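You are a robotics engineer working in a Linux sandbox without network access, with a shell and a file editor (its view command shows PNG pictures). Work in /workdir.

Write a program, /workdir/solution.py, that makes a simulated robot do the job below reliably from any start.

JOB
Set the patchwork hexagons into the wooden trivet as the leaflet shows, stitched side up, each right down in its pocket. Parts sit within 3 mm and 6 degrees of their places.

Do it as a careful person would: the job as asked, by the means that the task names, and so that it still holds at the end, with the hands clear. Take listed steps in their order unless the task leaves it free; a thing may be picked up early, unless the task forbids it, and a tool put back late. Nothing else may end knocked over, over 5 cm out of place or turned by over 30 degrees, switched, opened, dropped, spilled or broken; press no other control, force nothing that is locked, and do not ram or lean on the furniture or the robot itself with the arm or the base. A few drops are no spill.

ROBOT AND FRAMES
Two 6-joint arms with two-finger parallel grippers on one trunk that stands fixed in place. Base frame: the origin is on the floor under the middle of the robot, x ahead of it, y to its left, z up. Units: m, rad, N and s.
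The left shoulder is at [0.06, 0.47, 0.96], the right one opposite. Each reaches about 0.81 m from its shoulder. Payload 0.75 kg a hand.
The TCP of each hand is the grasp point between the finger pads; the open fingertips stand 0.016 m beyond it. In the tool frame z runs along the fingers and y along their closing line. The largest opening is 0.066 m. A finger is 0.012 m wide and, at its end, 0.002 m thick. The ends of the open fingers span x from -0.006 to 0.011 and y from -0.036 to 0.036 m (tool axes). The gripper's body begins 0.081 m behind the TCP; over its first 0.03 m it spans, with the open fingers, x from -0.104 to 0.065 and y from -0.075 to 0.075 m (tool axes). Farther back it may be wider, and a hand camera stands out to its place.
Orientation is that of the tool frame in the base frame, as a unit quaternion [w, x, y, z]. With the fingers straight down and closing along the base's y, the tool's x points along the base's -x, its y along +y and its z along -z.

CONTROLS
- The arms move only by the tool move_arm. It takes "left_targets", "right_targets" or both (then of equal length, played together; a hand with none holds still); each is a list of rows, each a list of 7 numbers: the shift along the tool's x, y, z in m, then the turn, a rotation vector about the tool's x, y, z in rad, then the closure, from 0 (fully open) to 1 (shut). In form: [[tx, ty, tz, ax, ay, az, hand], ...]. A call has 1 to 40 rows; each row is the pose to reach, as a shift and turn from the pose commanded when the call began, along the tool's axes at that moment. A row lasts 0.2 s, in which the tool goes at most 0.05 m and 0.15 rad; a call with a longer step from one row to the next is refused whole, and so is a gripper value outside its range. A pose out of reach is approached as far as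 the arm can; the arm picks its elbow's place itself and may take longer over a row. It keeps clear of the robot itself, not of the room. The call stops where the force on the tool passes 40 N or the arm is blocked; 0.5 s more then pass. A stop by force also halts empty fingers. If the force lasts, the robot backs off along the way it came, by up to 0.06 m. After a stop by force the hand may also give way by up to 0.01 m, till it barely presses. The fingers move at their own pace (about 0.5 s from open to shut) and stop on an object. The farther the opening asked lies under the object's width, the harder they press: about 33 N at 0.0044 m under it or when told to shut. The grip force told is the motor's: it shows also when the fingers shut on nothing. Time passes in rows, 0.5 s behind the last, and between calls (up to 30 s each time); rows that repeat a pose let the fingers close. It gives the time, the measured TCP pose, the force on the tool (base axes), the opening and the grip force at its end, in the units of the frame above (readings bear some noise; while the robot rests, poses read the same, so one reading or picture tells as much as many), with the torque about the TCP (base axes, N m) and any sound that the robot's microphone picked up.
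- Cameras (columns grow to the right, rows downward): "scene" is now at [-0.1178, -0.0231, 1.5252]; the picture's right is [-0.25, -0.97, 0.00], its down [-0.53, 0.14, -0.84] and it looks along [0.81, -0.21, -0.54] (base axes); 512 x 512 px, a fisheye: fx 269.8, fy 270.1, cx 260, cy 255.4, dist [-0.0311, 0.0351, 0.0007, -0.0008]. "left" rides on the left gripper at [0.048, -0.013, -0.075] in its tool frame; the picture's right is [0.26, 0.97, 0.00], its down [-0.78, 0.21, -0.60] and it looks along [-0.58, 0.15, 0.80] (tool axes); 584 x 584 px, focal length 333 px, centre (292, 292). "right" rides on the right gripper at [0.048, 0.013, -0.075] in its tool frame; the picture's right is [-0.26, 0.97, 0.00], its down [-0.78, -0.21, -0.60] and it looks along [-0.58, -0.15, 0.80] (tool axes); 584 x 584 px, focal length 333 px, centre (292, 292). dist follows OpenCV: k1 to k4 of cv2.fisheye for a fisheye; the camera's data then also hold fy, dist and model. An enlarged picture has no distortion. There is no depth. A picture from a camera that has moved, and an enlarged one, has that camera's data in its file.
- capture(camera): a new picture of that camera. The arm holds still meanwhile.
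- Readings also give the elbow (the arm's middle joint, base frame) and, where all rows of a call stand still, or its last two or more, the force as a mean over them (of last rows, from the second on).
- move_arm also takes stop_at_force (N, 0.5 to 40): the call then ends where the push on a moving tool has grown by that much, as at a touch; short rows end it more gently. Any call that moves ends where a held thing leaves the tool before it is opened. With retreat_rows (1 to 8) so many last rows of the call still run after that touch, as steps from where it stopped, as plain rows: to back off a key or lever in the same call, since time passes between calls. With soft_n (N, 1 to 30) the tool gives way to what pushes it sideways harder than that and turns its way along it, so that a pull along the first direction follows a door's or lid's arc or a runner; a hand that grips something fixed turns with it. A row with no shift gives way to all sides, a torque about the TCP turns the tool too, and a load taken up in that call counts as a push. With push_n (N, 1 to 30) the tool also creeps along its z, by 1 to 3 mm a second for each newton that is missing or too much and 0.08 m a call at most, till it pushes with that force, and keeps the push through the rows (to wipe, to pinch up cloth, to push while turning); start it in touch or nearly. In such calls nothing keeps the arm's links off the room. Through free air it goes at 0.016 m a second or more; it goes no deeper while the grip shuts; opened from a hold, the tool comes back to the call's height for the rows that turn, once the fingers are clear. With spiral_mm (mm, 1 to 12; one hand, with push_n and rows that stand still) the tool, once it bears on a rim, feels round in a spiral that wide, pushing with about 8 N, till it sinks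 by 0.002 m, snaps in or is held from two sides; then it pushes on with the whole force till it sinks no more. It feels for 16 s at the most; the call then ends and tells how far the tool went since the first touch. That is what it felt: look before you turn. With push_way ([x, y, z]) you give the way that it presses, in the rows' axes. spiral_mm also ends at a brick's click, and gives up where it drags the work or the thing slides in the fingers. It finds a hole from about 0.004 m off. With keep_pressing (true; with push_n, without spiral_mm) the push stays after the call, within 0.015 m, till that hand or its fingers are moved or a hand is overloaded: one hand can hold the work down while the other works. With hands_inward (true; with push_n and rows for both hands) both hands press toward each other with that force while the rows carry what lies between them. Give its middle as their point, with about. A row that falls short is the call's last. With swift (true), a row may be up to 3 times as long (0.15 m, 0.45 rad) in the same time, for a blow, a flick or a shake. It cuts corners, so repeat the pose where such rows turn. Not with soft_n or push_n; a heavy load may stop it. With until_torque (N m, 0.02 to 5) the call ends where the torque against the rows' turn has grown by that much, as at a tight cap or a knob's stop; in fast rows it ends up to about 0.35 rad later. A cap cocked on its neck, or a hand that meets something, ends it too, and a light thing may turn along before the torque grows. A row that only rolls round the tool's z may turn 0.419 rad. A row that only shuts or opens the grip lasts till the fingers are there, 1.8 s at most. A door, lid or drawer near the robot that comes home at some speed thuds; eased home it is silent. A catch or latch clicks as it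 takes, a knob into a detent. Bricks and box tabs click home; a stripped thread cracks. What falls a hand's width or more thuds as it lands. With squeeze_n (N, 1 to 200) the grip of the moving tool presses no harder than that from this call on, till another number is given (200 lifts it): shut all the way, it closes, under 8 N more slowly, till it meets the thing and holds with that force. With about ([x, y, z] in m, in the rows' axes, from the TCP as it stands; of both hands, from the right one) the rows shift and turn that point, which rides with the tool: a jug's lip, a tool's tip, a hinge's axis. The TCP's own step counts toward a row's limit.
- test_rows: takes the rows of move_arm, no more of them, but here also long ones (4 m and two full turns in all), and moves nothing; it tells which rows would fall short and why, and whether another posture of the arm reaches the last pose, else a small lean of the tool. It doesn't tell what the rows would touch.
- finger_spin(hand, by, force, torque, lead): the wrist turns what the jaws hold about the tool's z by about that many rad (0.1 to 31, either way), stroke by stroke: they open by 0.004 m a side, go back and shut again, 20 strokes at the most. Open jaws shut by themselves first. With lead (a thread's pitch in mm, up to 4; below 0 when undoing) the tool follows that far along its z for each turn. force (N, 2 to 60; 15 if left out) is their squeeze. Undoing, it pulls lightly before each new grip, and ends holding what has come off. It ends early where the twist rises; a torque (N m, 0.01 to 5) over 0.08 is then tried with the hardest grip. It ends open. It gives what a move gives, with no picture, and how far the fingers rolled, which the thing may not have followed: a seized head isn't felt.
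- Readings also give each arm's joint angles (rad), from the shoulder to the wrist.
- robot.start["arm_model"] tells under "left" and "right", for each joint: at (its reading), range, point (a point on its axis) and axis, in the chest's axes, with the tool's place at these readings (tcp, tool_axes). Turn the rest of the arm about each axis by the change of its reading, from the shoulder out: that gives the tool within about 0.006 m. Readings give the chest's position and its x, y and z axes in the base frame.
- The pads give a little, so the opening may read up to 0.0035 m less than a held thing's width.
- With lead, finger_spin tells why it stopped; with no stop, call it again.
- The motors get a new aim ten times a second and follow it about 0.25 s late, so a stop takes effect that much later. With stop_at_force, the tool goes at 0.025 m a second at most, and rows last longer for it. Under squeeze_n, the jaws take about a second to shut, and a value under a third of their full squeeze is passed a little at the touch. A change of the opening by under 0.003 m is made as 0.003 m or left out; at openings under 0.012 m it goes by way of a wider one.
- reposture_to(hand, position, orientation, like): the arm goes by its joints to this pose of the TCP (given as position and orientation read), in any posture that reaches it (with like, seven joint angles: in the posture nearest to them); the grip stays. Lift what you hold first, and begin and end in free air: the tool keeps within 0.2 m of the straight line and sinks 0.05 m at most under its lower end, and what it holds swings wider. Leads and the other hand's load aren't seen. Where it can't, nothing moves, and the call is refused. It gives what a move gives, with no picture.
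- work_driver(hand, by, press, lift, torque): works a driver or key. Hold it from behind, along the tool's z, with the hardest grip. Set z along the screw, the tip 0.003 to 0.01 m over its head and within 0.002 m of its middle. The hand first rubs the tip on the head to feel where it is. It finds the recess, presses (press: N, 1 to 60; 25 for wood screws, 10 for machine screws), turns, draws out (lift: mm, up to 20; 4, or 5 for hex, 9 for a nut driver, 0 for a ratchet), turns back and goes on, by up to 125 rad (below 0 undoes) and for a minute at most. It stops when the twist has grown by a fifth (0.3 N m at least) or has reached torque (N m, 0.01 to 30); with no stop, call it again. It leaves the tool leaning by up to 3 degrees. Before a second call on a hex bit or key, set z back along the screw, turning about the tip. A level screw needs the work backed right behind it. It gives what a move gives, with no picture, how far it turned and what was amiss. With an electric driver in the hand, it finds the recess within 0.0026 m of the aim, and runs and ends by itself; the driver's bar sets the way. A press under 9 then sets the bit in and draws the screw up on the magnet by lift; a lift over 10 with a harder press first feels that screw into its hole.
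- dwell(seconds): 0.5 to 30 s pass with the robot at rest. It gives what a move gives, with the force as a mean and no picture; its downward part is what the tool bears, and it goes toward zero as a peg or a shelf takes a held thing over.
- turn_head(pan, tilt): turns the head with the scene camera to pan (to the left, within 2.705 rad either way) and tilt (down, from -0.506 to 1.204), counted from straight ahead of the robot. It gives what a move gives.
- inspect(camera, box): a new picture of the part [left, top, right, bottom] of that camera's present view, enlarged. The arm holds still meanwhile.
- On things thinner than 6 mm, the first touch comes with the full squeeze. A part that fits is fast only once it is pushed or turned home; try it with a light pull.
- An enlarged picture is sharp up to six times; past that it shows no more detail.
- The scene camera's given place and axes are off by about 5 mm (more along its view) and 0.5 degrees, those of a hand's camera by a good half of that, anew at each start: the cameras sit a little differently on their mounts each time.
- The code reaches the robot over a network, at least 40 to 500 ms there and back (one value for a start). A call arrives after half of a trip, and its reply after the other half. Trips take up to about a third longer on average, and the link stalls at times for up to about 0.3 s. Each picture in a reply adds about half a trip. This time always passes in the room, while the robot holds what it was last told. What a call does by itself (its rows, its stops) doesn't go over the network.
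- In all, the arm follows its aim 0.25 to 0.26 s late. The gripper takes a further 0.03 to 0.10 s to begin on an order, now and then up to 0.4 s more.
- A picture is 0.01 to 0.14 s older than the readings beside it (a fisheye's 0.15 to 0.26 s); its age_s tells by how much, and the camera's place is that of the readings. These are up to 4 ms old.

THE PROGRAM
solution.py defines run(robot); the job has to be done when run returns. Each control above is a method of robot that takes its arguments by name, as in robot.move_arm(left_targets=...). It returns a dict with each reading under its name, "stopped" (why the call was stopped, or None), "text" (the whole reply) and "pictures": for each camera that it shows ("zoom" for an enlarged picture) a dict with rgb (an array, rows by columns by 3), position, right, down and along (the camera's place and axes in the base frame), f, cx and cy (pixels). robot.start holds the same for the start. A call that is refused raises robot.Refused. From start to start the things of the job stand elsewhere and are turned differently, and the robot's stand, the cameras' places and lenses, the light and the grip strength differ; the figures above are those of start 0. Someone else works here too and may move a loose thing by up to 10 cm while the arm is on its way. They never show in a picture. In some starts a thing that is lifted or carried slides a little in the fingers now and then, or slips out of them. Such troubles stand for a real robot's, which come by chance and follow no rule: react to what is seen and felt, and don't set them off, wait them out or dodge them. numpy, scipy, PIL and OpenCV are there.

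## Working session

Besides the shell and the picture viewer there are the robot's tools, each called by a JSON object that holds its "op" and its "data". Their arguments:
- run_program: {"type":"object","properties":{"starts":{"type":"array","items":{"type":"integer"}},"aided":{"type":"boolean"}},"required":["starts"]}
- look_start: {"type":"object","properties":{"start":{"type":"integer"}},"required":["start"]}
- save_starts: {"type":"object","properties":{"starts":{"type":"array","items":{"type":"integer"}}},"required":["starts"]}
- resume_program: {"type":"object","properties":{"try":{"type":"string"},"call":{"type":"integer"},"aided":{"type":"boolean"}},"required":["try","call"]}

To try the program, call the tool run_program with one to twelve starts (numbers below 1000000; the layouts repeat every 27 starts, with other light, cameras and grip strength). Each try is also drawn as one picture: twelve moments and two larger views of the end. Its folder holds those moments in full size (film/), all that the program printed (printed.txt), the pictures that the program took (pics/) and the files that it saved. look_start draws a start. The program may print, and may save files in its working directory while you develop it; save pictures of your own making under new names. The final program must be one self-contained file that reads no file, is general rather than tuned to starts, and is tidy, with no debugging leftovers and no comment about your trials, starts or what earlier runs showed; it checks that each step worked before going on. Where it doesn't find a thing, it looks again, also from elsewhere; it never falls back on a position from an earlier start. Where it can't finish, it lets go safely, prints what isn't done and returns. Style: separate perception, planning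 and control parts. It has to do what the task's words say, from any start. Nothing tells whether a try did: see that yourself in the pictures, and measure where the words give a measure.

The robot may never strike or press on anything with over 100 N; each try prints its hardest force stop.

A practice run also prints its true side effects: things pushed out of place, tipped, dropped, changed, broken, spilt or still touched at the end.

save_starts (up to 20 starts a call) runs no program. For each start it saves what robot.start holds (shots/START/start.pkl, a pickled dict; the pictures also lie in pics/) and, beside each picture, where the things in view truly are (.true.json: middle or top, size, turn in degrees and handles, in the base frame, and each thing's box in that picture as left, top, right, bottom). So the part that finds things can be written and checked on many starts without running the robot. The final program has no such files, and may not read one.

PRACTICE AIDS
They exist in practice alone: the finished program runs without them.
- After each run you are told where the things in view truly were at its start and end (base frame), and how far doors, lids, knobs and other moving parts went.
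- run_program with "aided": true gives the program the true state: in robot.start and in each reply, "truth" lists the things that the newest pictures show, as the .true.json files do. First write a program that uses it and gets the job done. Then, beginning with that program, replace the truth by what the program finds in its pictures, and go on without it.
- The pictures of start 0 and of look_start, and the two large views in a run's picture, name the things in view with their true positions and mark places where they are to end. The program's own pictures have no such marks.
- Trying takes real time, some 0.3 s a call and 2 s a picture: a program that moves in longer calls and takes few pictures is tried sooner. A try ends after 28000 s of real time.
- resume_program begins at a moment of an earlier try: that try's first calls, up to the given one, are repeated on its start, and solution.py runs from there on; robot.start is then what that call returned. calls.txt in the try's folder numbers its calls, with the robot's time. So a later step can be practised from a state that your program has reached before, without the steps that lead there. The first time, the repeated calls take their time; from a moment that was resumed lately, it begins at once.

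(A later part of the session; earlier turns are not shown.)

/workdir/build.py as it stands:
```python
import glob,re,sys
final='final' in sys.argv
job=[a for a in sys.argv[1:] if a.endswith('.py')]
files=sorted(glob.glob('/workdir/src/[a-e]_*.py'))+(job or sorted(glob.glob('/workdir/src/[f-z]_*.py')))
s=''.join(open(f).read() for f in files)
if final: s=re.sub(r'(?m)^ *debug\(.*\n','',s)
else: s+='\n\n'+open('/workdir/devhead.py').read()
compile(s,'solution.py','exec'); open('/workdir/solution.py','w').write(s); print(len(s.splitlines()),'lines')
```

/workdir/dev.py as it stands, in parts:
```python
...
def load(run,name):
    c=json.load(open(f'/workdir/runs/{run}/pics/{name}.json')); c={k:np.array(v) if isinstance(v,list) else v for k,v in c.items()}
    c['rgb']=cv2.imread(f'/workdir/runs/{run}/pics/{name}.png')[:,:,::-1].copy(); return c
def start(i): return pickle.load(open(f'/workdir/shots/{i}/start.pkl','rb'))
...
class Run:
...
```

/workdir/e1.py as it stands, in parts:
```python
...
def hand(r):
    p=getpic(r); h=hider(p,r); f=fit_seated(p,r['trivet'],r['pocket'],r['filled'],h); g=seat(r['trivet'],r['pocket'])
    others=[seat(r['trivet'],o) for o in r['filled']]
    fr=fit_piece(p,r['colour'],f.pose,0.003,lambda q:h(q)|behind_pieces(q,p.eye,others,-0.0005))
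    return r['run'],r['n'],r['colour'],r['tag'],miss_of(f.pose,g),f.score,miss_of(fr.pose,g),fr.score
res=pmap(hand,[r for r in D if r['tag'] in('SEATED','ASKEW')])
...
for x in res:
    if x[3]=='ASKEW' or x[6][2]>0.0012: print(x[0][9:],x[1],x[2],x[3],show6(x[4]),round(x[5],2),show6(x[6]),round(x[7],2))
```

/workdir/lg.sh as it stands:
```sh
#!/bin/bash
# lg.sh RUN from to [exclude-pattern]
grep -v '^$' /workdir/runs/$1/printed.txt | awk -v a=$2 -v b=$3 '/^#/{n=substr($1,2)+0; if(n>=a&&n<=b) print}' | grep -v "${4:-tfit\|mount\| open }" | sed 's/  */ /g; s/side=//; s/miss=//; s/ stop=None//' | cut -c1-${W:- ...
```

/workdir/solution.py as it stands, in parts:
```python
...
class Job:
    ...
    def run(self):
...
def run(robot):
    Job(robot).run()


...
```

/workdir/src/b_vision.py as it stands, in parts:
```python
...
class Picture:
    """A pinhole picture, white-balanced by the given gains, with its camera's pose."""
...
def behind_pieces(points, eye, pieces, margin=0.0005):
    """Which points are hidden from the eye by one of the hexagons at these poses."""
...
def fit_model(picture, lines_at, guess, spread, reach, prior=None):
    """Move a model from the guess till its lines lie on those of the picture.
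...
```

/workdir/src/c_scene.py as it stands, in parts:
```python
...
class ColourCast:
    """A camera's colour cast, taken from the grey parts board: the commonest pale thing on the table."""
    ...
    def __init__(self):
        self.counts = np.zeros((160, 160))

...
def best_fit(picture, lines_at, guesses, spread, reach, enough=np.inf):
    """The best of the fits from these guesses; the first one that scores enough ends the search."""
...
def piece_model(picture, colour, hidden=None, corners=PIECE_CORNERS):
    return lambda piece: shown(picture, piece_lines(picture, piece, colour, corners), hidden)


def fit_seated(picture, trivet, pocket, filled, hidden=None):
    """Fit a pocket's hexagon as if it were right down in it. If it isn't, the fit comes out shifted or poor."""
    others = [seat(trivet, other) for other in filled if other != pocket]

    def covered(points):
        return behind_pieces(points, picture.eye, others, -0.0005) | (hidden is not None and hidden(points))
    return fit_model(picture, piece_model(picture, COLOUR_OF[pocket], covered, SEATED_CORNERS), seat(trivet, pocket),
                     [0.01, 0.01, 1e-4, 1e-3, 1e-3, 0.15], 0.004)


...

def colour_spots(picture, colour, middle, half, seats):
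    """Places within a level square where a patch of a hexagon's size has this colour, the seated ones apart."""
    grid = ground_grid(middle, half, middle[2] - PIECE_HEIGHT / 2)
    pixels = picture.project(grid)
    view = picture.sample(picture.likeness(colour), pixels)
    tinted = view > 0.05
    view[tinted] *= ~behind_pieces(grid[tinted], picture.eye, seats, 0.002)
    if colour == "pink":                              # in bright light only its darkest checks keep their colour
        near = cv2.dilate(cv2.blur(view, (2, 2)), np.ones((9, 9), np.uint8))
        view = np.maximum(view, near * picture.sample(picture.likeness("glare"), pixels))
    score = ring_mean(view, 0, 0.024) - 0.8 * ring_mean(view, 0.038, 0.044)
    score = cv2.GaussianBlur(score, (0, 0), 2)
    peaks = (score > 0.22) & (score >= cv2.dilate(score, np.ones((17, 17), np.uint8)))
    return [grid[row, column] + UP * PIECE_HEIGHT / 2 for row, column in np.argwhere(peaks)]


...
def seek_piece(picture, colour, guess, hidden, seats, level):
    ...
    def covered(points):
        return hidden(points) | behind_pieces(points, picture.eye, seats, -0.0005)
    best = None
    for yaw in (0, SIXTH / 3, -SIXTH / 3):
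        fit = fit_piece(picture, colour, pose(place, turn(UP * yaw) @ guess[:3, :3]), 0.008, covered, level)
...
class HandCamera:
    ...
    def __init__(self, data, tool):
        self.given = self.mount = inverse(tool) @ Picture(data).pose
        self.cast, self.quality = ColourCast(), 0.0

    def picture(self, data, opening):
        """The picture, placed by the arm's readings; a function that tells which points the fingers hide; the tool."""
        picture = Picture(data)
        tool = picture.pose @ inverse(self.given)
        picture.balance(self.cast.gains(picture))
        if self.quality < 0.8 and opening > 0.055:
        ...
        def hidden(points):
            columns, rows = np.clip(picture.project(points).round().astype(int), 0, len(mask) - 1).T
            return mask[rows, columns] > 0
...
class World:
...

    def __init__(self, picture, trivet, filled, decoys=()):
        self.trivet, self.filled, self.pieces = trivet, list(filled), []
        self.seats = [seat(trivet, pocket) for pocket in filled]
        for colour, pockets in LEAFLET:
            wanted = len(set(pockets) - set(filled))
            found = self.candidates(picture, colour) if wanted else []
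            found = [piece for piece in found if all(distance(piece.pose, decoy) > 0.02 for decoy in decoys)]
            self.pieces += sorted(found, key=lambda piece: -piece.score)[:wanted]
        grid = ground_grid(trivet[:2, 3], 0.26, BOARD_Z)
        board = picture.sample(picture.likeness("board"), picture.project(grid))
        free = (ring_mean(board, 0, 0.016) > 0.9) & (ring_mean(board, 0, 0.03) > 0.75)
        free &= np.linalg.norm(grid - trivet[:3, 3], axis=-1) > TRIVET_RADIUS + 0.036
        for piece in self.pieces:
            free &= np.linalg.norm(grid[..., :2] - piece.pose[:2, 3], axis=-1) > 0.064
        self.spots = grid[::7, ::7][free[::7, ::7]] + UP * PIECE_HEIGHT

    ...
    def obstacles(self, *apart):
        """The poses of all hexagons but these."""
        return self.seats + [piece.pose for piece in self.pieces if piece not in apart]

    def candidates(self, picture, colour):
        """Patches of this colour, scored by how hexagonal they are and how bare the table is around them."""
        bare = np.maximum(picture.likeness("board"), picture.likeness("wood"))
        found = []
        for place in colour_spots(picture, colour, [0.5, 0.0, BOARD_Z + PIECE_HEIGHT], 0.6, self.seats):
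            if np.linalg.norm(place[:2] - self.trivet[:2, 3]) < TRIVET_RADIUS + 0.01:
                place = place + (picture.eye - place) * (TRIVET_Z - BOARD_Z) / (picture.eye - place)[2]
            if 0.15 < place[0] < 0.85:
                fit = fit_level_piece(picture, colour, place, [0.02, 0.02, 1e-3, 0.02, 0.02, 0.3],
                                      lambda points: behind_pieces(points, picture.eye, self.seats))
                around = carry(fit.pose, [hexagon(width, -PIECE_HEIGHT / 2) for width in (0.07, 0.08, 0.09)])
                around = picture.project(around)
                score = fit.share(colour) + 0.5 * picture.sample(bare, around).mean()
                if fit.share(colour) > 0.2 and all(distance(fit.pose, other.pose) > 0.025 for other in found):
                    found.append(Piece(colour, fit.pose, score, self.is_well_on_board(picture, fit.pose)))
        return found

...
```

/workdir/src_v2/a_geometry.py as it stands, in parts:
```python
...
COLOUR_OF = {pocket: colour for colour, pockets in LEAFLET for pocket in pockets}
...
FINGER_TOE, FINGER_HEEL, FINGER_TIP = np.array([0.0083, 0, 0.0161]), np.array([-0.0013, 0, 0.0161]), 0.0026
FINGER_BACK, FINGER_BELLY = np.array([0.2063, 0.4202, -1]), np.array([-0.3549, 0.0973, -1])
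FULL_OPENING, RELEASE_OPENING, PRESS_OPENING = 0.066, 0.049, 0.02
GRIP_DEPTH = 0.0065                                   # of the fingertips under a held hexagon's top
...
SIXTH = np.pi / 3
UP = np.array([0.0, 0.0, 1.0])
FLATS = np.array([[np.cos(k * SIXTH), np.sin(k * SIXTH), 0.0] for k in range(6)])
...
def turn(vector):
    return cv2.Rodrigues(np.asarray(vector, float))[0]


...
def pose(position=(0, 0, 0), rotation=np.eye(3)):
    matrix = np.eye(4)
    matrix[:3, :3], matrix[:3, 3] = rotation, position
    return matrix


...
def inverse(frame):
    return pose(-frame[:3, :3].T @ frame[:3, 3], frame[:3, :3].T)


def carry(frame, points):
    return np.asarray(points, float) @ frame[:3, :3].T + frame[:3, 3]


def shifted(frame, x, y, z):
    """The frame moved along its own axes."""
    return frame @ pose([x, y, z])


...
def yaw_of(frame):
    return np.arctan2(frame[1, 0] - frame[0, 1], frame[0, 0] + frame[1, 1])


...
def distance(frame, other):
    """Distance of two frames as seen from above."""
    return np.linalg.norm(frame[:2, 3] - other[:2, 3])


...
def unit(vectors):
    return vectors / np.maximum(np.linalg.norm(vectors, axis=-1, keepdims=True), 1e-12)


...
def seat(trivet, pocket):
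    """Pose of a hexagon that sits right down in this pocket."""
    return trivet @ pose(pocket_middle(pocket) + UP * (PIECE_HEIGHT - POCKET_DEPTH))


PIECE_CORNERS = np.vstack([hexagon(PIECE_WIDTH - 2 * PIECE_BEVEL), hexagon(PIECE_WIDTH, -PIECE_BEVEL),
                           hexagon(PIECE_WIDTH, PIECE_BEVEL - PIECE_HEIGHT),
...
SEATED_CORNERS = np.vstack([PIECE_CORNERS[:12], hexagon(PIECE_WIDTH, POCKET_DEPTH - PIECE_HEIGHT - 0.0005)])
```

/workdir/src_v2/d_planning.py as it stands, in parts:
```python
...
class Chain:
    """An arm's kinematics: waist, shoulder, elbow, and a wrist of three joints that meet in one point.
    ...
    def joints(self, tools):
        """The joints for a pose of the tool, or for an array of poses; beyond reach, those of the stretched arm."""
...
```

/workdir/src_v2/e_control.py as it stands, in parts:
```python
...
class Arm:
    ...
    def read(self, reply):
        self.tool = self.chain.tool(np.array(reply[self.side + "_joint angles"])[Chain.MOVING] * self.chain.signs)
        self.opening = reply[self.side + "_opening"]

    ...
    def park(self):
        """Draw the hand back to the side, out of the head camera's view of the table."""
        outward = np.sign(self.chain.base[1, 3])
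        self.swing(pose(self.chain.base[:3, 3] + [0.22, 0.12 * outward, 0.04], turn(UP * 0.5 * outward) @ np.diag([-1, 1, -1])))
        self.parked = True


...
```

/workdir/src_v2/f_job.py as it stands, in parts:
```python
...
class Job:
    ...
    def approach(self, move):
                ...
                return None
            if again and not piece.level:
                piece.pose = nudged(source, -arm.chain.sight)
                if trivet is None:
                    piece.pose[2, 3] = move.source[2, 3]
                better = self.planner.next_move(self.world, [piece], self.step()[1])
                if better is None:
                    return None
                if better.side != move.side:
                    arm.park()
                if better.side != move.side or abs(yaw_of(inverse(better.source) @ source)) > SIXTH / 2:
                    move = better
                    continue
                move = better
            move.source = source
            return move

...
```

```bash
cd /workdir; export OMP_NUM_THREADS=1; python - <<'E'
def sub(path, pairs):
    s=open(path).read()
    for a,b in pairs:
        assert s.count(a)==1,(path,a,s.count(a))
        s=s.replace(a,b)
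    open(path,'w').write(s)
sub('src/a_geometry.py',[('''FULL_OPENING, RELEASE''','''CAMERA_PLACE = np.array([0.048, 0.013, -0.075])       # in the right tool frame; mirrored on the left
FULL_OPENING, RELEASE''')])
sub('src/c_scene.py',[
('''        self.given = self.mount = inverse(tool) @ Picture(data).pose
        self.cast, self.quality = ColourCast(), 0.0

    def picture(self, data, opening):
        """The picture, placed by the arm's readings; a function that tells which points the fingers hide; the tool."""
        picture = Picture(data)
        tool = picture.pose @ inverse(self.given)
''','''        told = inverse(tool) @ Picture(data).pose
        self.given = self.mount = pose(CAMERA_PLACE * [1, np.sign(told[1, 3]), 1], told[:3, :3])
        self.cast, self.quality, self.offsets = ColourCast(), 0.0, []

    def picture(self, data, reading, opening):
        """The picture, placed by the arm's readings; a function that tells which points the fingers hide; the tool.

        The camera's told place is steadier than the tool's reading, but lies off it by a constant shift.
        """
        picture = Picture(data)
        tool = picture.pose @ inverse(self.given)
        self.offsets.append(reading[:3, 3] - tool[:3, 3])
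        tool[:3, 3] += np.mean(self.offsets, axis=0)
'''),
('''def colour_spots(picture, colour, middle, half, seats):
    """Places within a level square where a patch of a hexagon's size has this colour, the seated ones apart."""
''','''def colour_spots(picture, colour, middle, half, seats):
    """Places within a level square where a patch of a hexagon's size has this colour, the seated ones apart."""
'''),
('''    view[tinted] *= ~behind_pieces(grid[tinted], picture.eye, seats, 0.002)
''','''    alike = [piece for pocket, piece in seats.items() if COLOUR_OF[pocket] == colour]
    view[tinted] *= ~behind_pieces(grid[tinted], picture.eye, alike, 0.002)
'''),
('''        return hidden(points) | behind_pieces(points, picture.eye, seats, -0.0005)
    best = None
    for yaw''','''        return hidden(points) | behind_pieces(points, picture.eye, seats.values(), -0.0005)
    best = None
    for yaw'''),
('''    def __init__(self, picture, trivet, filled, decoys=()):
        self.trivet, self.filled, self.pieces = trivet, list(filled), []
        self.seats = [seat(trivet, pocket) for pocket in filled]
''','''    def __init__(self, picture, trivet, filled, misses=()):
        """misses are places where a closer look showed no hexagon: patches there are doubted."""
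        self.trivet, self.seats, self.pieces = trivet, seats_of(trivet, filled), []
'''),
('''            found = [piece for piece in found if all(distance(piece.pose, decoy) > 0.02 for decoy in decoys)]
            self.pieces += sorted(found, key=lambda piece: -piece.score)[:wanted]
''','''            for piece in found:
                piece.score -= 0.3 * sum(distance(piece.pose, miss) < 0.02 for miss in misses)
            self.pieces += sorted((piece for piece in found if piece.score > 0), key=lambda piece: -piece.score)[:wanted]
'''),
('''        return self.seats + [piece.pose''','''        return list(self.seats.values()) + [piece.pose'''),
('''lambda points: behind_pieces(points, picture.eye, self.seats))''','''lambda points: behind_pieces(points, picture.eye, self.seats.values()))'''),
('''def fit_seated(picture, trivet, pocket, filled, hidden=None):
    """Fit a pocket's hexagon as if it were right down in it. If it isn't, the fit comes out shifted or poor."""
    others = [seat(trivet, other) for other in filled if other != pocket]

    def covered(points):
        return behind_pieces(points, picture.eye, others, -0.0005) | (hidden is not None and hidden(points))
    return fit_model(picture, piece_model(picture, COLOUR_OF[pocket], covered, SEATED_CORNERS), seat(trivet, pocket),
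                     [0.01, 0.01, 1e-4, 1e-3, 1e-3, 0.15], 0.004)
''','''def fit_seated(picture, trivet, pocket, filled, hidden=None, free=False):
    """Fit a pocket's hexagon as if it were right down in it; if it isn't, the fit comes out shifted or poor.

    A free fit goes on from there and may rise and tilt.
    """
    others = [seat(trivet, other) for other in filled if other != pocket]

    def covered(points):
        return behind_pieces(points, picture.eye, others, -0.0005) | (hidden is not None and hidden(points))
    model = piece_model(picture, COLOUR_OF[pocket], covered, SEATED_CORNERS)
    fit = fit_model(picture, model, seat(trivet, pocket), [0.01, 0.01, 1e-4, 1e-3, 1e-3, 0.15], 0.004)
    if free:
        guesses = [fit.pose] + [shifted(fit.pose, 0, 0, 0.0035) @ pose(rotation=turn(tilt)) for tilt in FLATS * 0.18]
        fit = best_fit(picture, model, guesses, [0.01] * 3 + [0.15] * 3, 0.002)
    return fit
'''),
])
sub('src/a_geometry.py',[('''PIECE_CORNERS = ''','''def seats_of(trivet, pockets):
    return {pocket: seat(trivet, pocket) for pocket in pockets}


PIECE_CORNERS = ''')])
E
sed -i 's/seek_piece(p,r\[.colour.\],guess,h,\[\],False)/seek_piece(p,r["colour"],guess,h,{},False)/' e2.py
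python - <<'E'
s=open('/workdir/e1.py').read()
a=s.index("    others=[seat"); b=s.index("    return r['run']")
s=s[:a]+"    fr=fit_seated(p,r['trivet'],r['pocket'],r['filled'],h,True)\n"+s[b:]
s=s.replace("x[3]=='ASKEW' or x[6][2]>0.0012","x[3]=='ASKEW' or x[6][2]+0.023*np.hypot(*x[6][3:5])>0.0028").replace("round(x[7],2))","round(x[7],2),round(1e3*(x[6][2]+0.023*np.hypot(*x[6][3:5])),1))")
open('/workdir/e1.py','w').write(s)
E
time python e1.py | sed 's/  */ /g'
```

```text
191 head pink miss pct [0.36 0.57 0.96] score [0.27 0.39 0.48]
011_start23 71 (-1.5, 0) [ 2.2 -0.1 0.0 | -0.0 -0.0 -1.9] 0.28
011_start23 75 (-1.5, 0) [ 2.7 -0.2 0.0 | 0.0 -0.0 -3.7] 0.27
yellow 24 fixed xy [0.5 0.6 0.7] free z [-1.5 -0.9 -0.4 -0.1 -0. ] tilt [1.2 2. 2.7]
red 23 fixed xy [0.5 0.7 0.8] free z [-1.8 -1.3 -0.8 0.5 1.9] tilt [2. 5.9 6.7]
pink 23 fixed xy [0.4 0.9 1.3] free z [-2.9 -1.3 -0.6 -0.1 4.5] tilt [ 1.9 6.2 13.3]
blue 34 fixed xy [0.5 0.8 1.1] free z [-2.8 -1.9 -1.1 -0.1 0.2] tilt [2.2 5. 5.6]
green 33 fixed xy [0.5 1. 1.5] free z [-1.8 -1.2 -0.5 0.2 4.6] tilt [ 2.4 4.8 13. ]
1 116 blue ASKEW [ 0.4 0.8 0.0 | -0.0 -0.0 5.5] 0.55 [ -0.3 0.7 4.1 | -6.7 -9.0 3.5] 0.79 8.6
12 63 pink ASKEW [ 3.3 4.9 0.0 | 0.0 -0.0 0.0] 0.37 [ 3.0 5.2 6.2 | -1.5 2.8 0.3] 0.8 7.4
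12 67 pink ASKEW [ 2.5 1.1 0.0 | -0.0 -0.0 1.5] 0.5 [ 1.9 0.5 3.6 | 7.8 -10.3 0.3] 0.72 8.8
12 71 pink ASKEW [ 2.6 0.8 -0.0 | -0.0 -0.0 0.6] 0.51 [ 2.3 0.3 3.8 | 7.4 -8.4 0.1] 0.67 8.3
12 75 pink ASKEW [ 2.5 0.8 0.0 | -0.0 -0.0 0.6] 0.5 [ 2.3 0.1 4.1 | 9.3 -7.4 -0.1] 0.66 8.9
15 85 red SEATED [ -0.0 0.4 -0.0 | -0.0 0.0 -0.0] 0.63 [ 0.4 -0.0 1.9 | -2.7 6.2 0.0] 0.72 4.6
15 102 pink ASKEW [ -2.4 1.3 0.0 | 0.0 0.0 -0.9] 0.37 [ -1.4 1.1 4.2 | 6.8 9.4 -2.4] 0.8 8.8
19 77 pink ASKEW [ -0.0 -0.3 -0.0 | -0.0 0.0 -0.6] 0.59 [ 0.6 -0.8 -0.9 | -6.5 -12.7 -0.4] 0.66 4.8
19 81 pink ASKEW [ -0.1 -0.4 -0.0 | 0.0 0.0 -0.2] 0.53 [ 1.3 -1.2 -6.1 | -1.2 -7.0 -0.1] 0.64 -3.3
19 85 pink ASKEW [ -0.0 -0.3 -0.0 | -0.0 0.0 -0.7] 0.61 [ 0.9 -0.7 -1.1 | 0.9 3.5 -0.7] 0.79 0.3
23 38 red SEATED [ 0.2 -0.0 -0.0 | -0.0 0.0 -0.4] 0.69 [ 0.6 -0.3 1.4 | -2.8 5.4 0.0] 0.73 3.9
23 69 pink SEATED [ 1.3 0.3 0.0 | 0.0 -0.0 -0.2] 0.42 [ 0.7 -0.2 4.4 | 6.5 -11.6 -0.2] 0.79 9.8
23 73 pink SEATED [ 1.3 -0.3 -0.0 | 0.0 -0.0 -2.5] 0.56 [ 1.2 -0.0 4.5 | 6.3 -9.7 -2.5] 0.81 9.2
23 77 pink ASKEW [ 1.6 0.2 0.0 | -0.0 -0.0 -0.4] 0.5 [ 1.1 -0.3 4.1 | 6.7 -9.4 -1.9] 0.8 8.7
23 81 pink ASKEW [ 1.6 0.1 0.0 | -0.0 -0.0 -0.7] 0.51 [ 1.1 -0.3 4.0 | 6.2 -9.6 -1.9] 0.8 8.6
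8 167 green ASKEW [ -2.4 6.0 0.0 | 0.0 -0.0 -2.6] 0.36 [ -3.8 6.2 6.9 | -2.0 -1.2 -5.1] 0.75 7.8
8 171 green SEATED [ 1.3 0.8 0.0 | 0.0 -0.0 -1.2] 0.52 [ 0.7 0.1 4.6 | 13.0 0.1 -2.6] 0.77 9.9
real	0m23.837s
user	0m41.240s
sys	0m1.961s
```

```bash
cd /workdir; export OMP_NUM_THREADS=1; cat > mkres.py <<'E'
# python mkres.py "filled list" [extra code file] : dev build for resume_program
import sys,subprocess,pickle
subprocess.run(['python','build.py'])
S=pickle.load(open('shots/0/start.pkl','rb'))
s=open('solution.py').read()
s+=f'''
_J=Job.__init__
def _init(self, robot):
    print(sorted(robot.start))
    st=dict(robot.start); st.setdefault("arm_model", {S["arm_model"]!r})
    st["pictures"]={{s:robot.capture(camera=s)["pictures"][s] for s in ("left","right")}}
    robot.start=st
    _J(self, robot); self.filled={sys.argv[1]}
Job.__init__=_init
'''
for f in sys.argv[2:]: s+=open(f).read()
open('solution.py','w').write(s)
E
echo "MOST_MOVES=2" > x_two.py; python mkres.py "[(0.5,0),(-0.5,0),(0,1),(0,-1)]" x_two.py; tail -12 solution.py | cut -c1-200; python - <<'E'
from dev import *
R=Run('011_start23')
print([(n,d['n'],d['name']) for n,t,d in R.D if t=='call' and 68<=n<=72])
E
sed -n 165,180p runs/011_start23/calls.txt
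```

```text
1386 lines
        print("real", round(time.time() - T0), "cpu", round(time.process_time()), "pictures", SHOTS[0])
    print("\n" * 3000)

_J=Job.__init__
def _init(self, robot):
    print(sorted(robot.start))
    st=dict(robot.start); st.setdefault("arm_model", {'left': {'at': [0.90042, 0.27088, 0.00017, 1.22365, 0.00052, 1.66976, 0.89658], 'range': [[-3.05433, 3.05433], [-1.81514, 1.22173], [0.0, 0.0], [0
    st["pictures"]={s:robot.capture(camera=s)["pictures"][s] for s in ("left","right")}
    robot.start=st
    _J(self, robot); self.filled=[(0.5,0),(-0.5,0),(0,1),(0,-1)]
Job.__init__=_init
MOST_MOVES=2
[(68, 172, 'capture'), (68, 173, 'move_arm'), (68, 174, 'move_arm'), (69, 175, 'capture'), (69, 176, 'reposture_to'), (70, 177, 'inspect'), (71, 178, 'inspect'), (71, 179, 'reposture_to'), (72, 180, 'capture'), (72, 181, 'move_arm'), (72, 182, 'move_arm'), (72, 183, 'move_arm')]
165 231.8 s move_arm
166 231.9 s capture
167 235.6 s move_arm
168 235.8 s capture
169 239.6 s move_arm
170 239.7 s capture
171 241.8 s move_arm
172 241.9 s capture
173 243.4 s move_arm
174 245.5 s move_arm
175 245.7 s capture
176 248.7 s reposture_to
177 248.8 s inspect
178 249.2 s inspect
179 252.4 s reposture_to
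180 252.5 s capture
```

{"op": "resume_program", "data": {"try": "011_start23", "call": 176}}

```text
start 23: the program ran to its end; ended at 282 s after 23 calls; force stops 0; side effects: none; picture: runs/012_start23/film.png
truly, at the start (base frame, m): trivet base middle [0.528, 0.09, 0.756], turned -87.0 degrees; yellow hexagon middle [0.552, 0.278, 0.756], turned 121.0 degrees; yellow hexagon middle [0.635, 0.283, 0.756], turned 108.0 degrees; red hexagon middle [0.535, -0.182, 0.756], turned 126.0 degrees; red hexagon middle [0.655, -0.091, 0.756], turned 128.0 degrees; pink hexagon middle [0.633, -0.213, 0.756], turned 22.0 degrees; pink hexagon middle [0.468, 0.274, 0.756], turned 106.0 degrees; blue hexagon middle [0.608, 0.359, 0.756], turned 88.0 degrees; blue hexagon middle [0.389, -0.092, 0.756], turned 94.0 degrees; blue hexagon middle [0.385, 0.269, 0.756], turned 139.0 degrees; blue hexagon middle [0.488, -0.1, 0.756], turned 103.0 degrees; green hexagon middle [0.505, 0.361, 0.756], turned 141.0 degrees; green hexagon middle [0.426, -0.204, 0.756], turned 89.0 degrees; green hexagon middle [0.422, 0.356, 0.756], turned 130.0 degrees; green hexagon middle [0.572, -0.095, 0.756], turned 101.0 degrees; trivet parts board middle [0.52, 0.089, 0.744], turned -87.0 degrees
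truly, at the end (base frame, m): trivet base middle [0.534, 0.095, 0.756], turned -88.0 degrees; yellow hexagon middle [0.546, 0.096, 0.766], turned 92.0 degrees; yellow hexagon middle [0.496, 0.094, 0.766], turned 92.0 degrees; red hexagon middle [0.519, 0.138, 0.766], turned 152.0 degrees; red hexagon middle [0.523, 0.051, 0.766], turned 152.0 degrees; pink hexagon middle [0.446, 0.091, 0.766], turned 92.0 degrees; pink hexagon middle [0.551, 0.289, 0.756], turned 95.0 degrees; blue hexagon middle [0.609, 0.359, 0.756], turned 88.0 degrees; blue hexagon middle [0.389, -0.092, 0.756], turned 94.0 degrees; blue hexagon middle [0.385, 0.269, 0.756], turned 139.0 degrees; blue hexagon middle [0.489, -0.1, 0.756], turned 103.0 degrees; green hexagon middle [0.505, 0.361, 0.756], turned 141.0 degrees; green hexagon middle [0.426, -0.204, 0.756], turned 89.0 degrees; green hexagon middle [0.422, 0.356, 0.756], turned 130.0 degrees; green hexagon middle [0.572, -0.095, 0.756], turned 101.0 degrees; red napkin middle [0.645, 0.524, 0.762], its own corners [[0.556, 0.609, 0.759], [0.555, 0.444, 0.744], [0.724, 0.443, 0.771], [0.72, 0.609, 0.779]], 42% lying open
```

```bash
cd /workdir; head -1 runs/012_start23/printed.txt | cut -c1-500; W=200 ./lg.sh 012_start23 0 40
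```

```text
['arm_model', 'chest axes', 'chest position', 'head pan, tilt', 'left_contact_force', 'left_elbow', 'left_finger_force', 'left_joint angles', 'left_opening', 'left_orientation', 'left_position', 'left_wrist_torque', 'pictures', 'right_contact_force', 'right_elbow', 'right_finger_force', 'right_joint angles', 'right_opening', 'right_orientation', 'right_position', 'right_wrist_torque', 'stopped', 't', 'text']
#2 swing l t=250.1
#2 swing r t=251.0
#5 check worst=0.626 low=0.4329
#5 survey tv=[0.51 0.094] yaw=3.8 q=0.6445 p=p1.39 p0.84~ b1.44 b1.39 b1.38 b1.32 g1.31 g1.24 g1.15 g1.13 spots=104
#5 PLAN right lean=28.0 pocket=(-1.5, 0) cost=0.01 at=[0.436 0.09 0.782] col=pink
#5 swing r t=256.4
#6 piece d=[ 4.7 -7.9 -9.1 | 5.9 -9.5 1.4] sc=0.6487 st=0.077
#6 PRESS pocket=(-1.5, 0) [ 0.4 0.4 3.4 | 14.2 -3.3 0.6]
#6 move r n=4 err=[ -0.7 -0.1 -1.0 | -0.2 0.1 -0.1] o=0.0198
#6 move r n=20 err=[ -0.9 5.4 9.6 | 1.0 -0.4 0.4] o=0.0198
#6 move r n=4 err=[ 0.7 0.9 3.3 | 0.4 -0.4 0.2] o=0.0659
#7 SEATED pocket=(-1.5, 0) [ 0.3 -0.5 -0.0 | -0.0 -0.0 -0.0] sc=0.6217 free=[ 0.2 -0.5 -1.0 | 1.0 -1.4 -0.1]
#7 swing r t=271.9
#9 check worst=0.5527 low=0.4471
#9 survey tv=[0.513 0.097] yaw=3.0 q=0.649 p=p1.41 b1.44 b1.39 b1.38 b1.34 g1.31 g1.23 g1.18 g1.13 spots=102
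#9 PLAN left lean=33.0 pocket=(1.5, 0) cost=0.218 at=[0.46 0.274 0.765] col=pink
#9 swing l t=275.6
#10 piece d=[ 15.3 1.9 -0.7 | 1.3 -1.0 3.4] sc=0.6027 st=0.2173
#10 move l n=4 err=[ -2.3 0.6 -2.1 | 0.0 0.3 0.1] o=0.0659
#11 NOPIECE
#11 move l n=3 err=[ 0.5 -0.2 0.3 | -0.3 -0.2 0.3] o=0.0659
#11 swing l t=282.1
```

```bash
cd /workdir; export OMP_NUM_THREADS=1; cat > d8.py <<'E'
from dev import *
worst=[]
for run in sorted(glob.glob('runs/011_*')):
    R=Run(run[5:]); S=start(int(run.split('start')[1])); ch={s:Chain(S,s) for s in('left','right')}; last={}
    for n,t,d in R.D:
        if t=='call' and d['name']=='reposture_to':
            s=d['kw']['hand']; q=np.array(d['kw']['like'])[Chain.MOVING]*ch[s].signs
            if s in last:
                T=[ch[s].tool(j) for j in np.linspace(last[s],q,30)]
                tips=np.array([min(carry(x,FINGER_HEEL+[0,y,0])[2] for y in(-.035,.035)) for x in T])
                worst.append((tips.min()-min(tips[0],tips[-1]),tips.min(),run,n))
        if t=='call' and 'left_position' in d['reply']:
            for s in ch: last[s]=np.array(d['reply'][s+'_joint angles'])[Chain.MOVING]*ch[s].signs
print(len(worst),sorted(worst)[:4],sorted(worst,key=lambda w:w[1])[:3])
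E
python d8.py; cat t4.py | head -50
```

```text
387 [(np.float64(-0.03605954184049198), np.float64(0.7779731691425263), 'runs/011_start10', 147), (np.float64(-0.03354015376336672), np.float64(0.779158739921519), 'runs/011_start10', 146), (np.float64(-0.03187202732394134), np.float64(0.7846080032444452), 'runs/011_start1', 105), (np.float64(-0.02820001290694507), np.float64(0.79222015829775), 'runs/011_start2', 75)] [(np.float64(-0.03605954184049198), np.float64(0.7779731691425263), 'runs/011_start10', 147), (np.float64(-0.03354015376336672), np.float64(0.779158739921519), 'runs/011_start10', 146), (np.float64(-0.03187202732394134), np.float64(0.7846080032444452), 'runs/011_start1', 105)]
from dev import *
for i in map(int,sys.argv[1:]) if len(sys.argv)>1 else range(27):
    s=start(i); ch={sd:Chain(s,sd) for sd in('left','right')}
    for sd in ch:
        T=tool_of(s,sd); q=ch[sd].joints(T); assert np.abs(q*ch[sd].signs-np.array(s[sd+'_joint angles'])[Chain.MOVING]).max()<0.01; assert np.abs(ch[sd].tool(q)-T).max()<1e-6
    th=truth(i); tv=[t for t in th if t['name']=='trivet base'][0]
    W=World.__new__(World); W.trivet=level_pose(tv['centre'][0]-0.013,tv['centre'][1],TRIVET_Z,np.radians((tv['yaw']+180)%180-90)); W.filled=[]; W.seats=[]
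    W.pieces=[Piece(t['name'].split()[0],level_pose(*t['centre'][:2],t['centre'][2]+0.0085,np.radians(t['yaw']+30))) for t in th if 'hexagon' in t['name']]
    P=Planner(ch); out=[]; t0=time.time()
    for col,pk in LEAFLET:
        while True:
            pks=[p for p in pk if p not in W.filled]
            if not pks or len(out)>19: break
            sp=[carry(W.trivet,[x,y,0]) for x in np.arange(-.138,.14,.014) for y in np.arange(-.252,.26,.014) if np.hypot(x,y)>0.16]
            W.spots=[p for p in sp if all(np.linalg.norm(p-q.pose[:3,3])>0.062 for q in W.pieces)]
            m=P.next_move(W,[p for p in W.pieces if p.colour==col],pks)
            if m is None: out.append(col+' NONE'); W.filled.append(pks[0]); continue
            out.append(f"{col[0]}{m.side[0].upper()}{np.degrees(np.arccos(-m.hold[2,2])):.0f}:{m.cost:.1f}"+('*' if m.pocket is None else ''))
            if m.pocket is None: m.piece.pose=m.goal
            else: W.pieces.remove(m.piece); W.filled.append(m.pocket); W.seats.append(seat(W.trivet,m.pocket))
    print(i,W.trivet[:2,3].round(2),' '.join(o for o in out if 'NONE' in o or float(o.split(':')[1][:3])>0.6),round(time.time()-t0,1))
if len(sys.argv)>1:
    W.seats=W.seats[:3]; print(W.trivet, W.filled)
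    h=Holds(ch,P.grips,raised(seat(W.trivet,(0,1)),.004),PIECE_WIDTH,W.seats,W.trivet,POCKET_EASES); print(h.costs)
    for sp in W.spots:
        c=np.min([Holds(ch,P.grips,level_pose(*sp,y),GRASP_OPENING,[],W.trivet).costs for y in np.radians([0,15,30,45])],0)
        if c[0].min()<9 and c[1].min()<9: print(sp,c.min(2).ravel())
```

```bash
cd /workdir; export OMP_NUM_THREADS=1; cat > d8.py <<'E'
from dev import *
Q=[]
for run in sorted(glob.glob('runs/011_*')):
    R=Run(run[5:]); S=start(int(run.split('start')[1])); ch={s:Chain(S,s) for s in('left','right')}; last={}
    for n,t,d in R.D:
        if t=='call' and d['name']=='reposture_to':
            s=d['kw']['hand']; q=np.array(d['kw']['like'])[Chain.MOVING]*ch[s].signs
            if abs(d['kw']['position'][1])<0.55: Q.append((s,q))
            elif s in last and ch[s].tool(last[s])[2,3]<0.95: Q.append((s,last[s]))
        if t=='call' and 'left_position' in d['reply']:
            for s in ch: last[s]=np.array(d['reply'][s+'_joint angles'])[Chain.MOVING]*ch[s].signs
for (x,y,z),lean in (((0.22,0.12,0.04),0),((0.22,0.12,0.12),0),((0.26,0.14,0.14),0),((0.28,0.15,0.12),0.3),((0.3,0.16,0.14),0.5),((0.3,0.16,0.2),0.3)):
    W=[];dev=[]
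    for s,q in Q:
        c=ch[s]; o=np.sign(c.base[1,3]); pk=c.joints(pose(c.base[:3,3]+[x,y*o,z],turn(UP*0.5*o)@turn([0,-lean,0])@np.diag([-1,1,-1])))
        T=[c.tool(j) for j in np.linspace(q,pk,20)]
        tips=np.array([min(carry(t,FINGER_HEEL+[0,y_,0])[2] for y_ in(-.035,.035)) for t in T]); W.append((tips.min()-tips[0],tips.min()))
        P=np.array([t[:3,3] for t in T]); u=unit(P[-1]-P[0]); dev.append(np.linalg.norm(np.cross(P-P[0],u),axis=1).max())
    W=np.array(W); print((x,y,z),lean,pk.round(2),'dip',np.percentile(W[:,0],[0,5,50]).round(3),'low',W[:,1].min().round(3),'dev',np.percentile(dev,[50,90,100]).round(3))
E
python d8.py
```

```text
(0.22, 0.12, 0.04) 0 [ 0.5  -0.34  2.12  0.    1.36 -0.  ] dip [0. 0. 0.] low 0.79 dev [0.131 0.19  0.24 ]
(0.22, 0.12, 0.12) 0 [ 0.5  -0.36  1.87 -0.    1.63 -0.  ] dip [0. 0. 0.] low 0.79 dev [0.136 0.192 0.242]
(0.26, 0.14, 0.14) 0 [ 0.49 -0.21  1.66 -0.    1.68 -0.01] dip [0. 0. 0.] low 0.79 dev [0.127 0.183 0.232]
(0.28, 0.15, 0.12) 0.3 [ 0.49 -0.33  1.88  0.    1.3  -0.01] dip [0. 0. 0.] low 0.79 dev [0.124 0.182 0.231]
(0.3, 0.16, 0.14) 0.5 [ 0.49 -0.38  1.9   0.01  1.12 -0.02] dip [0. 0. 0.] low 0.79 dev [0.124 0.181 0.23 ]
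(0.3, 0.16, 0.2) 0.3 [ 0.49 -0.22  1.5   0.    1.56 -0.01] dip [0. 0. 0.] low 0.79 dev [0.129 0.185 0.231]
```

```bash
cd /workdir; export OMP_NUM_THREADS=1; python - <<'E'
from ed import *
sub('src/f_job.py',[('''                if better.side != move.side:
                    arm.park()
                if (better.side, better.way) != (move.side, move.way) or abs(yaw_of(inverse(better.source) @ source)) > SIXTH / 2:
                    move = better
''','''                if (better.side, better.way) != (move.side, move.way) or abs(yaw_of(inverse(better.source) @ source)) > SIXTH / 2:
                    arm.park()
                    move = better
''')])
sub('t4.py',[('W.seats=[]','W.seats={}'),('W.seats.append(seat(W.trivet,m.pocket))','W.seats[m.pocket]=seat(W.trivet,m.pocket)'),("; assert np.abs(ch[sd].tool(q)-T).max()<1e-6","")])
s=open('t4.py').read(); open('t4.py','w').write(s[:s.index('if len(sys.argv)>1:\n')])
E
python build.py; python t4.py 2>&1 | cut -c1-150
```

```text
1385 lines
0 [0.56 0.05] rR40:1.9* pR28:1.8* bL33:1.0 2.7
1 [ 0.56 -0.06] yL40:1.9* pL28:1.9* bL42:0.7 bR42:1.3 2.4
2 [0.51 0.05] rR40:0.7 0.8
3 [0.46 0.15] rR33:1.6* bL22:0.8 gL22:0.7 1.6
4 [0.51 0.09] rR37:2.3* bL22:0.7 gL22:0.7 1.8
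5 [0.56 0.05] rR40:2.5* bL33:0.8 1.5
6 [0.51 0.1 ] rR37:1.6* bL28:0.7 1.5
7 [0.51 0.05] rR40:0.7 0.7
8 [0.55 0.04] rR37:1.6* bL33:1.0 1.6
9 [0.52 0.1 ] rR37:1.7* bL22:0.7 1.8
10 [0.51 0.1 ] rR28:1.5* 1.5
11 [0.51 0.1 ] rR28:1.5* bL22:0.7 1.7
12 [0.51 0.1 ] rR42:1.9* 1.6
13 [0.51 0.08] rR28:1.5* 1.6
14 [0.51 0.05] rR40:0.7 0.9
15 [0.56 0.  ] yL40:1.8* pL40:0.9 1.6
16 [0.46 0.05] bL22:0.7 gL22:0.9 0.8
17 [0.51 0.1 ] rR28:1.5* pR28:1.8* 3.1
18 [0.46 0.1 ] rR28:1.5* bL22:0.8 gL22:1.2 1.9
19 [0.51 0.05] rR40:1.2 0.8
20 [0.51 0.  ]  0.9
21 [0.51 0.  ]  0.9
22 [0.46 0.13] rR28:1.5* bL22:0.8 gL22:0.8 1.8
23 [0.52 0.09] rR37:1.7* gL28:0.7 1.3
24 [0.56 0.05] yL37:1.0 rR40:1.9* bL33:0.8 1.3
25 [0.51 0.1 ] rR28:1.5* 1.5
26 [0.51 0.04]  0.7
```

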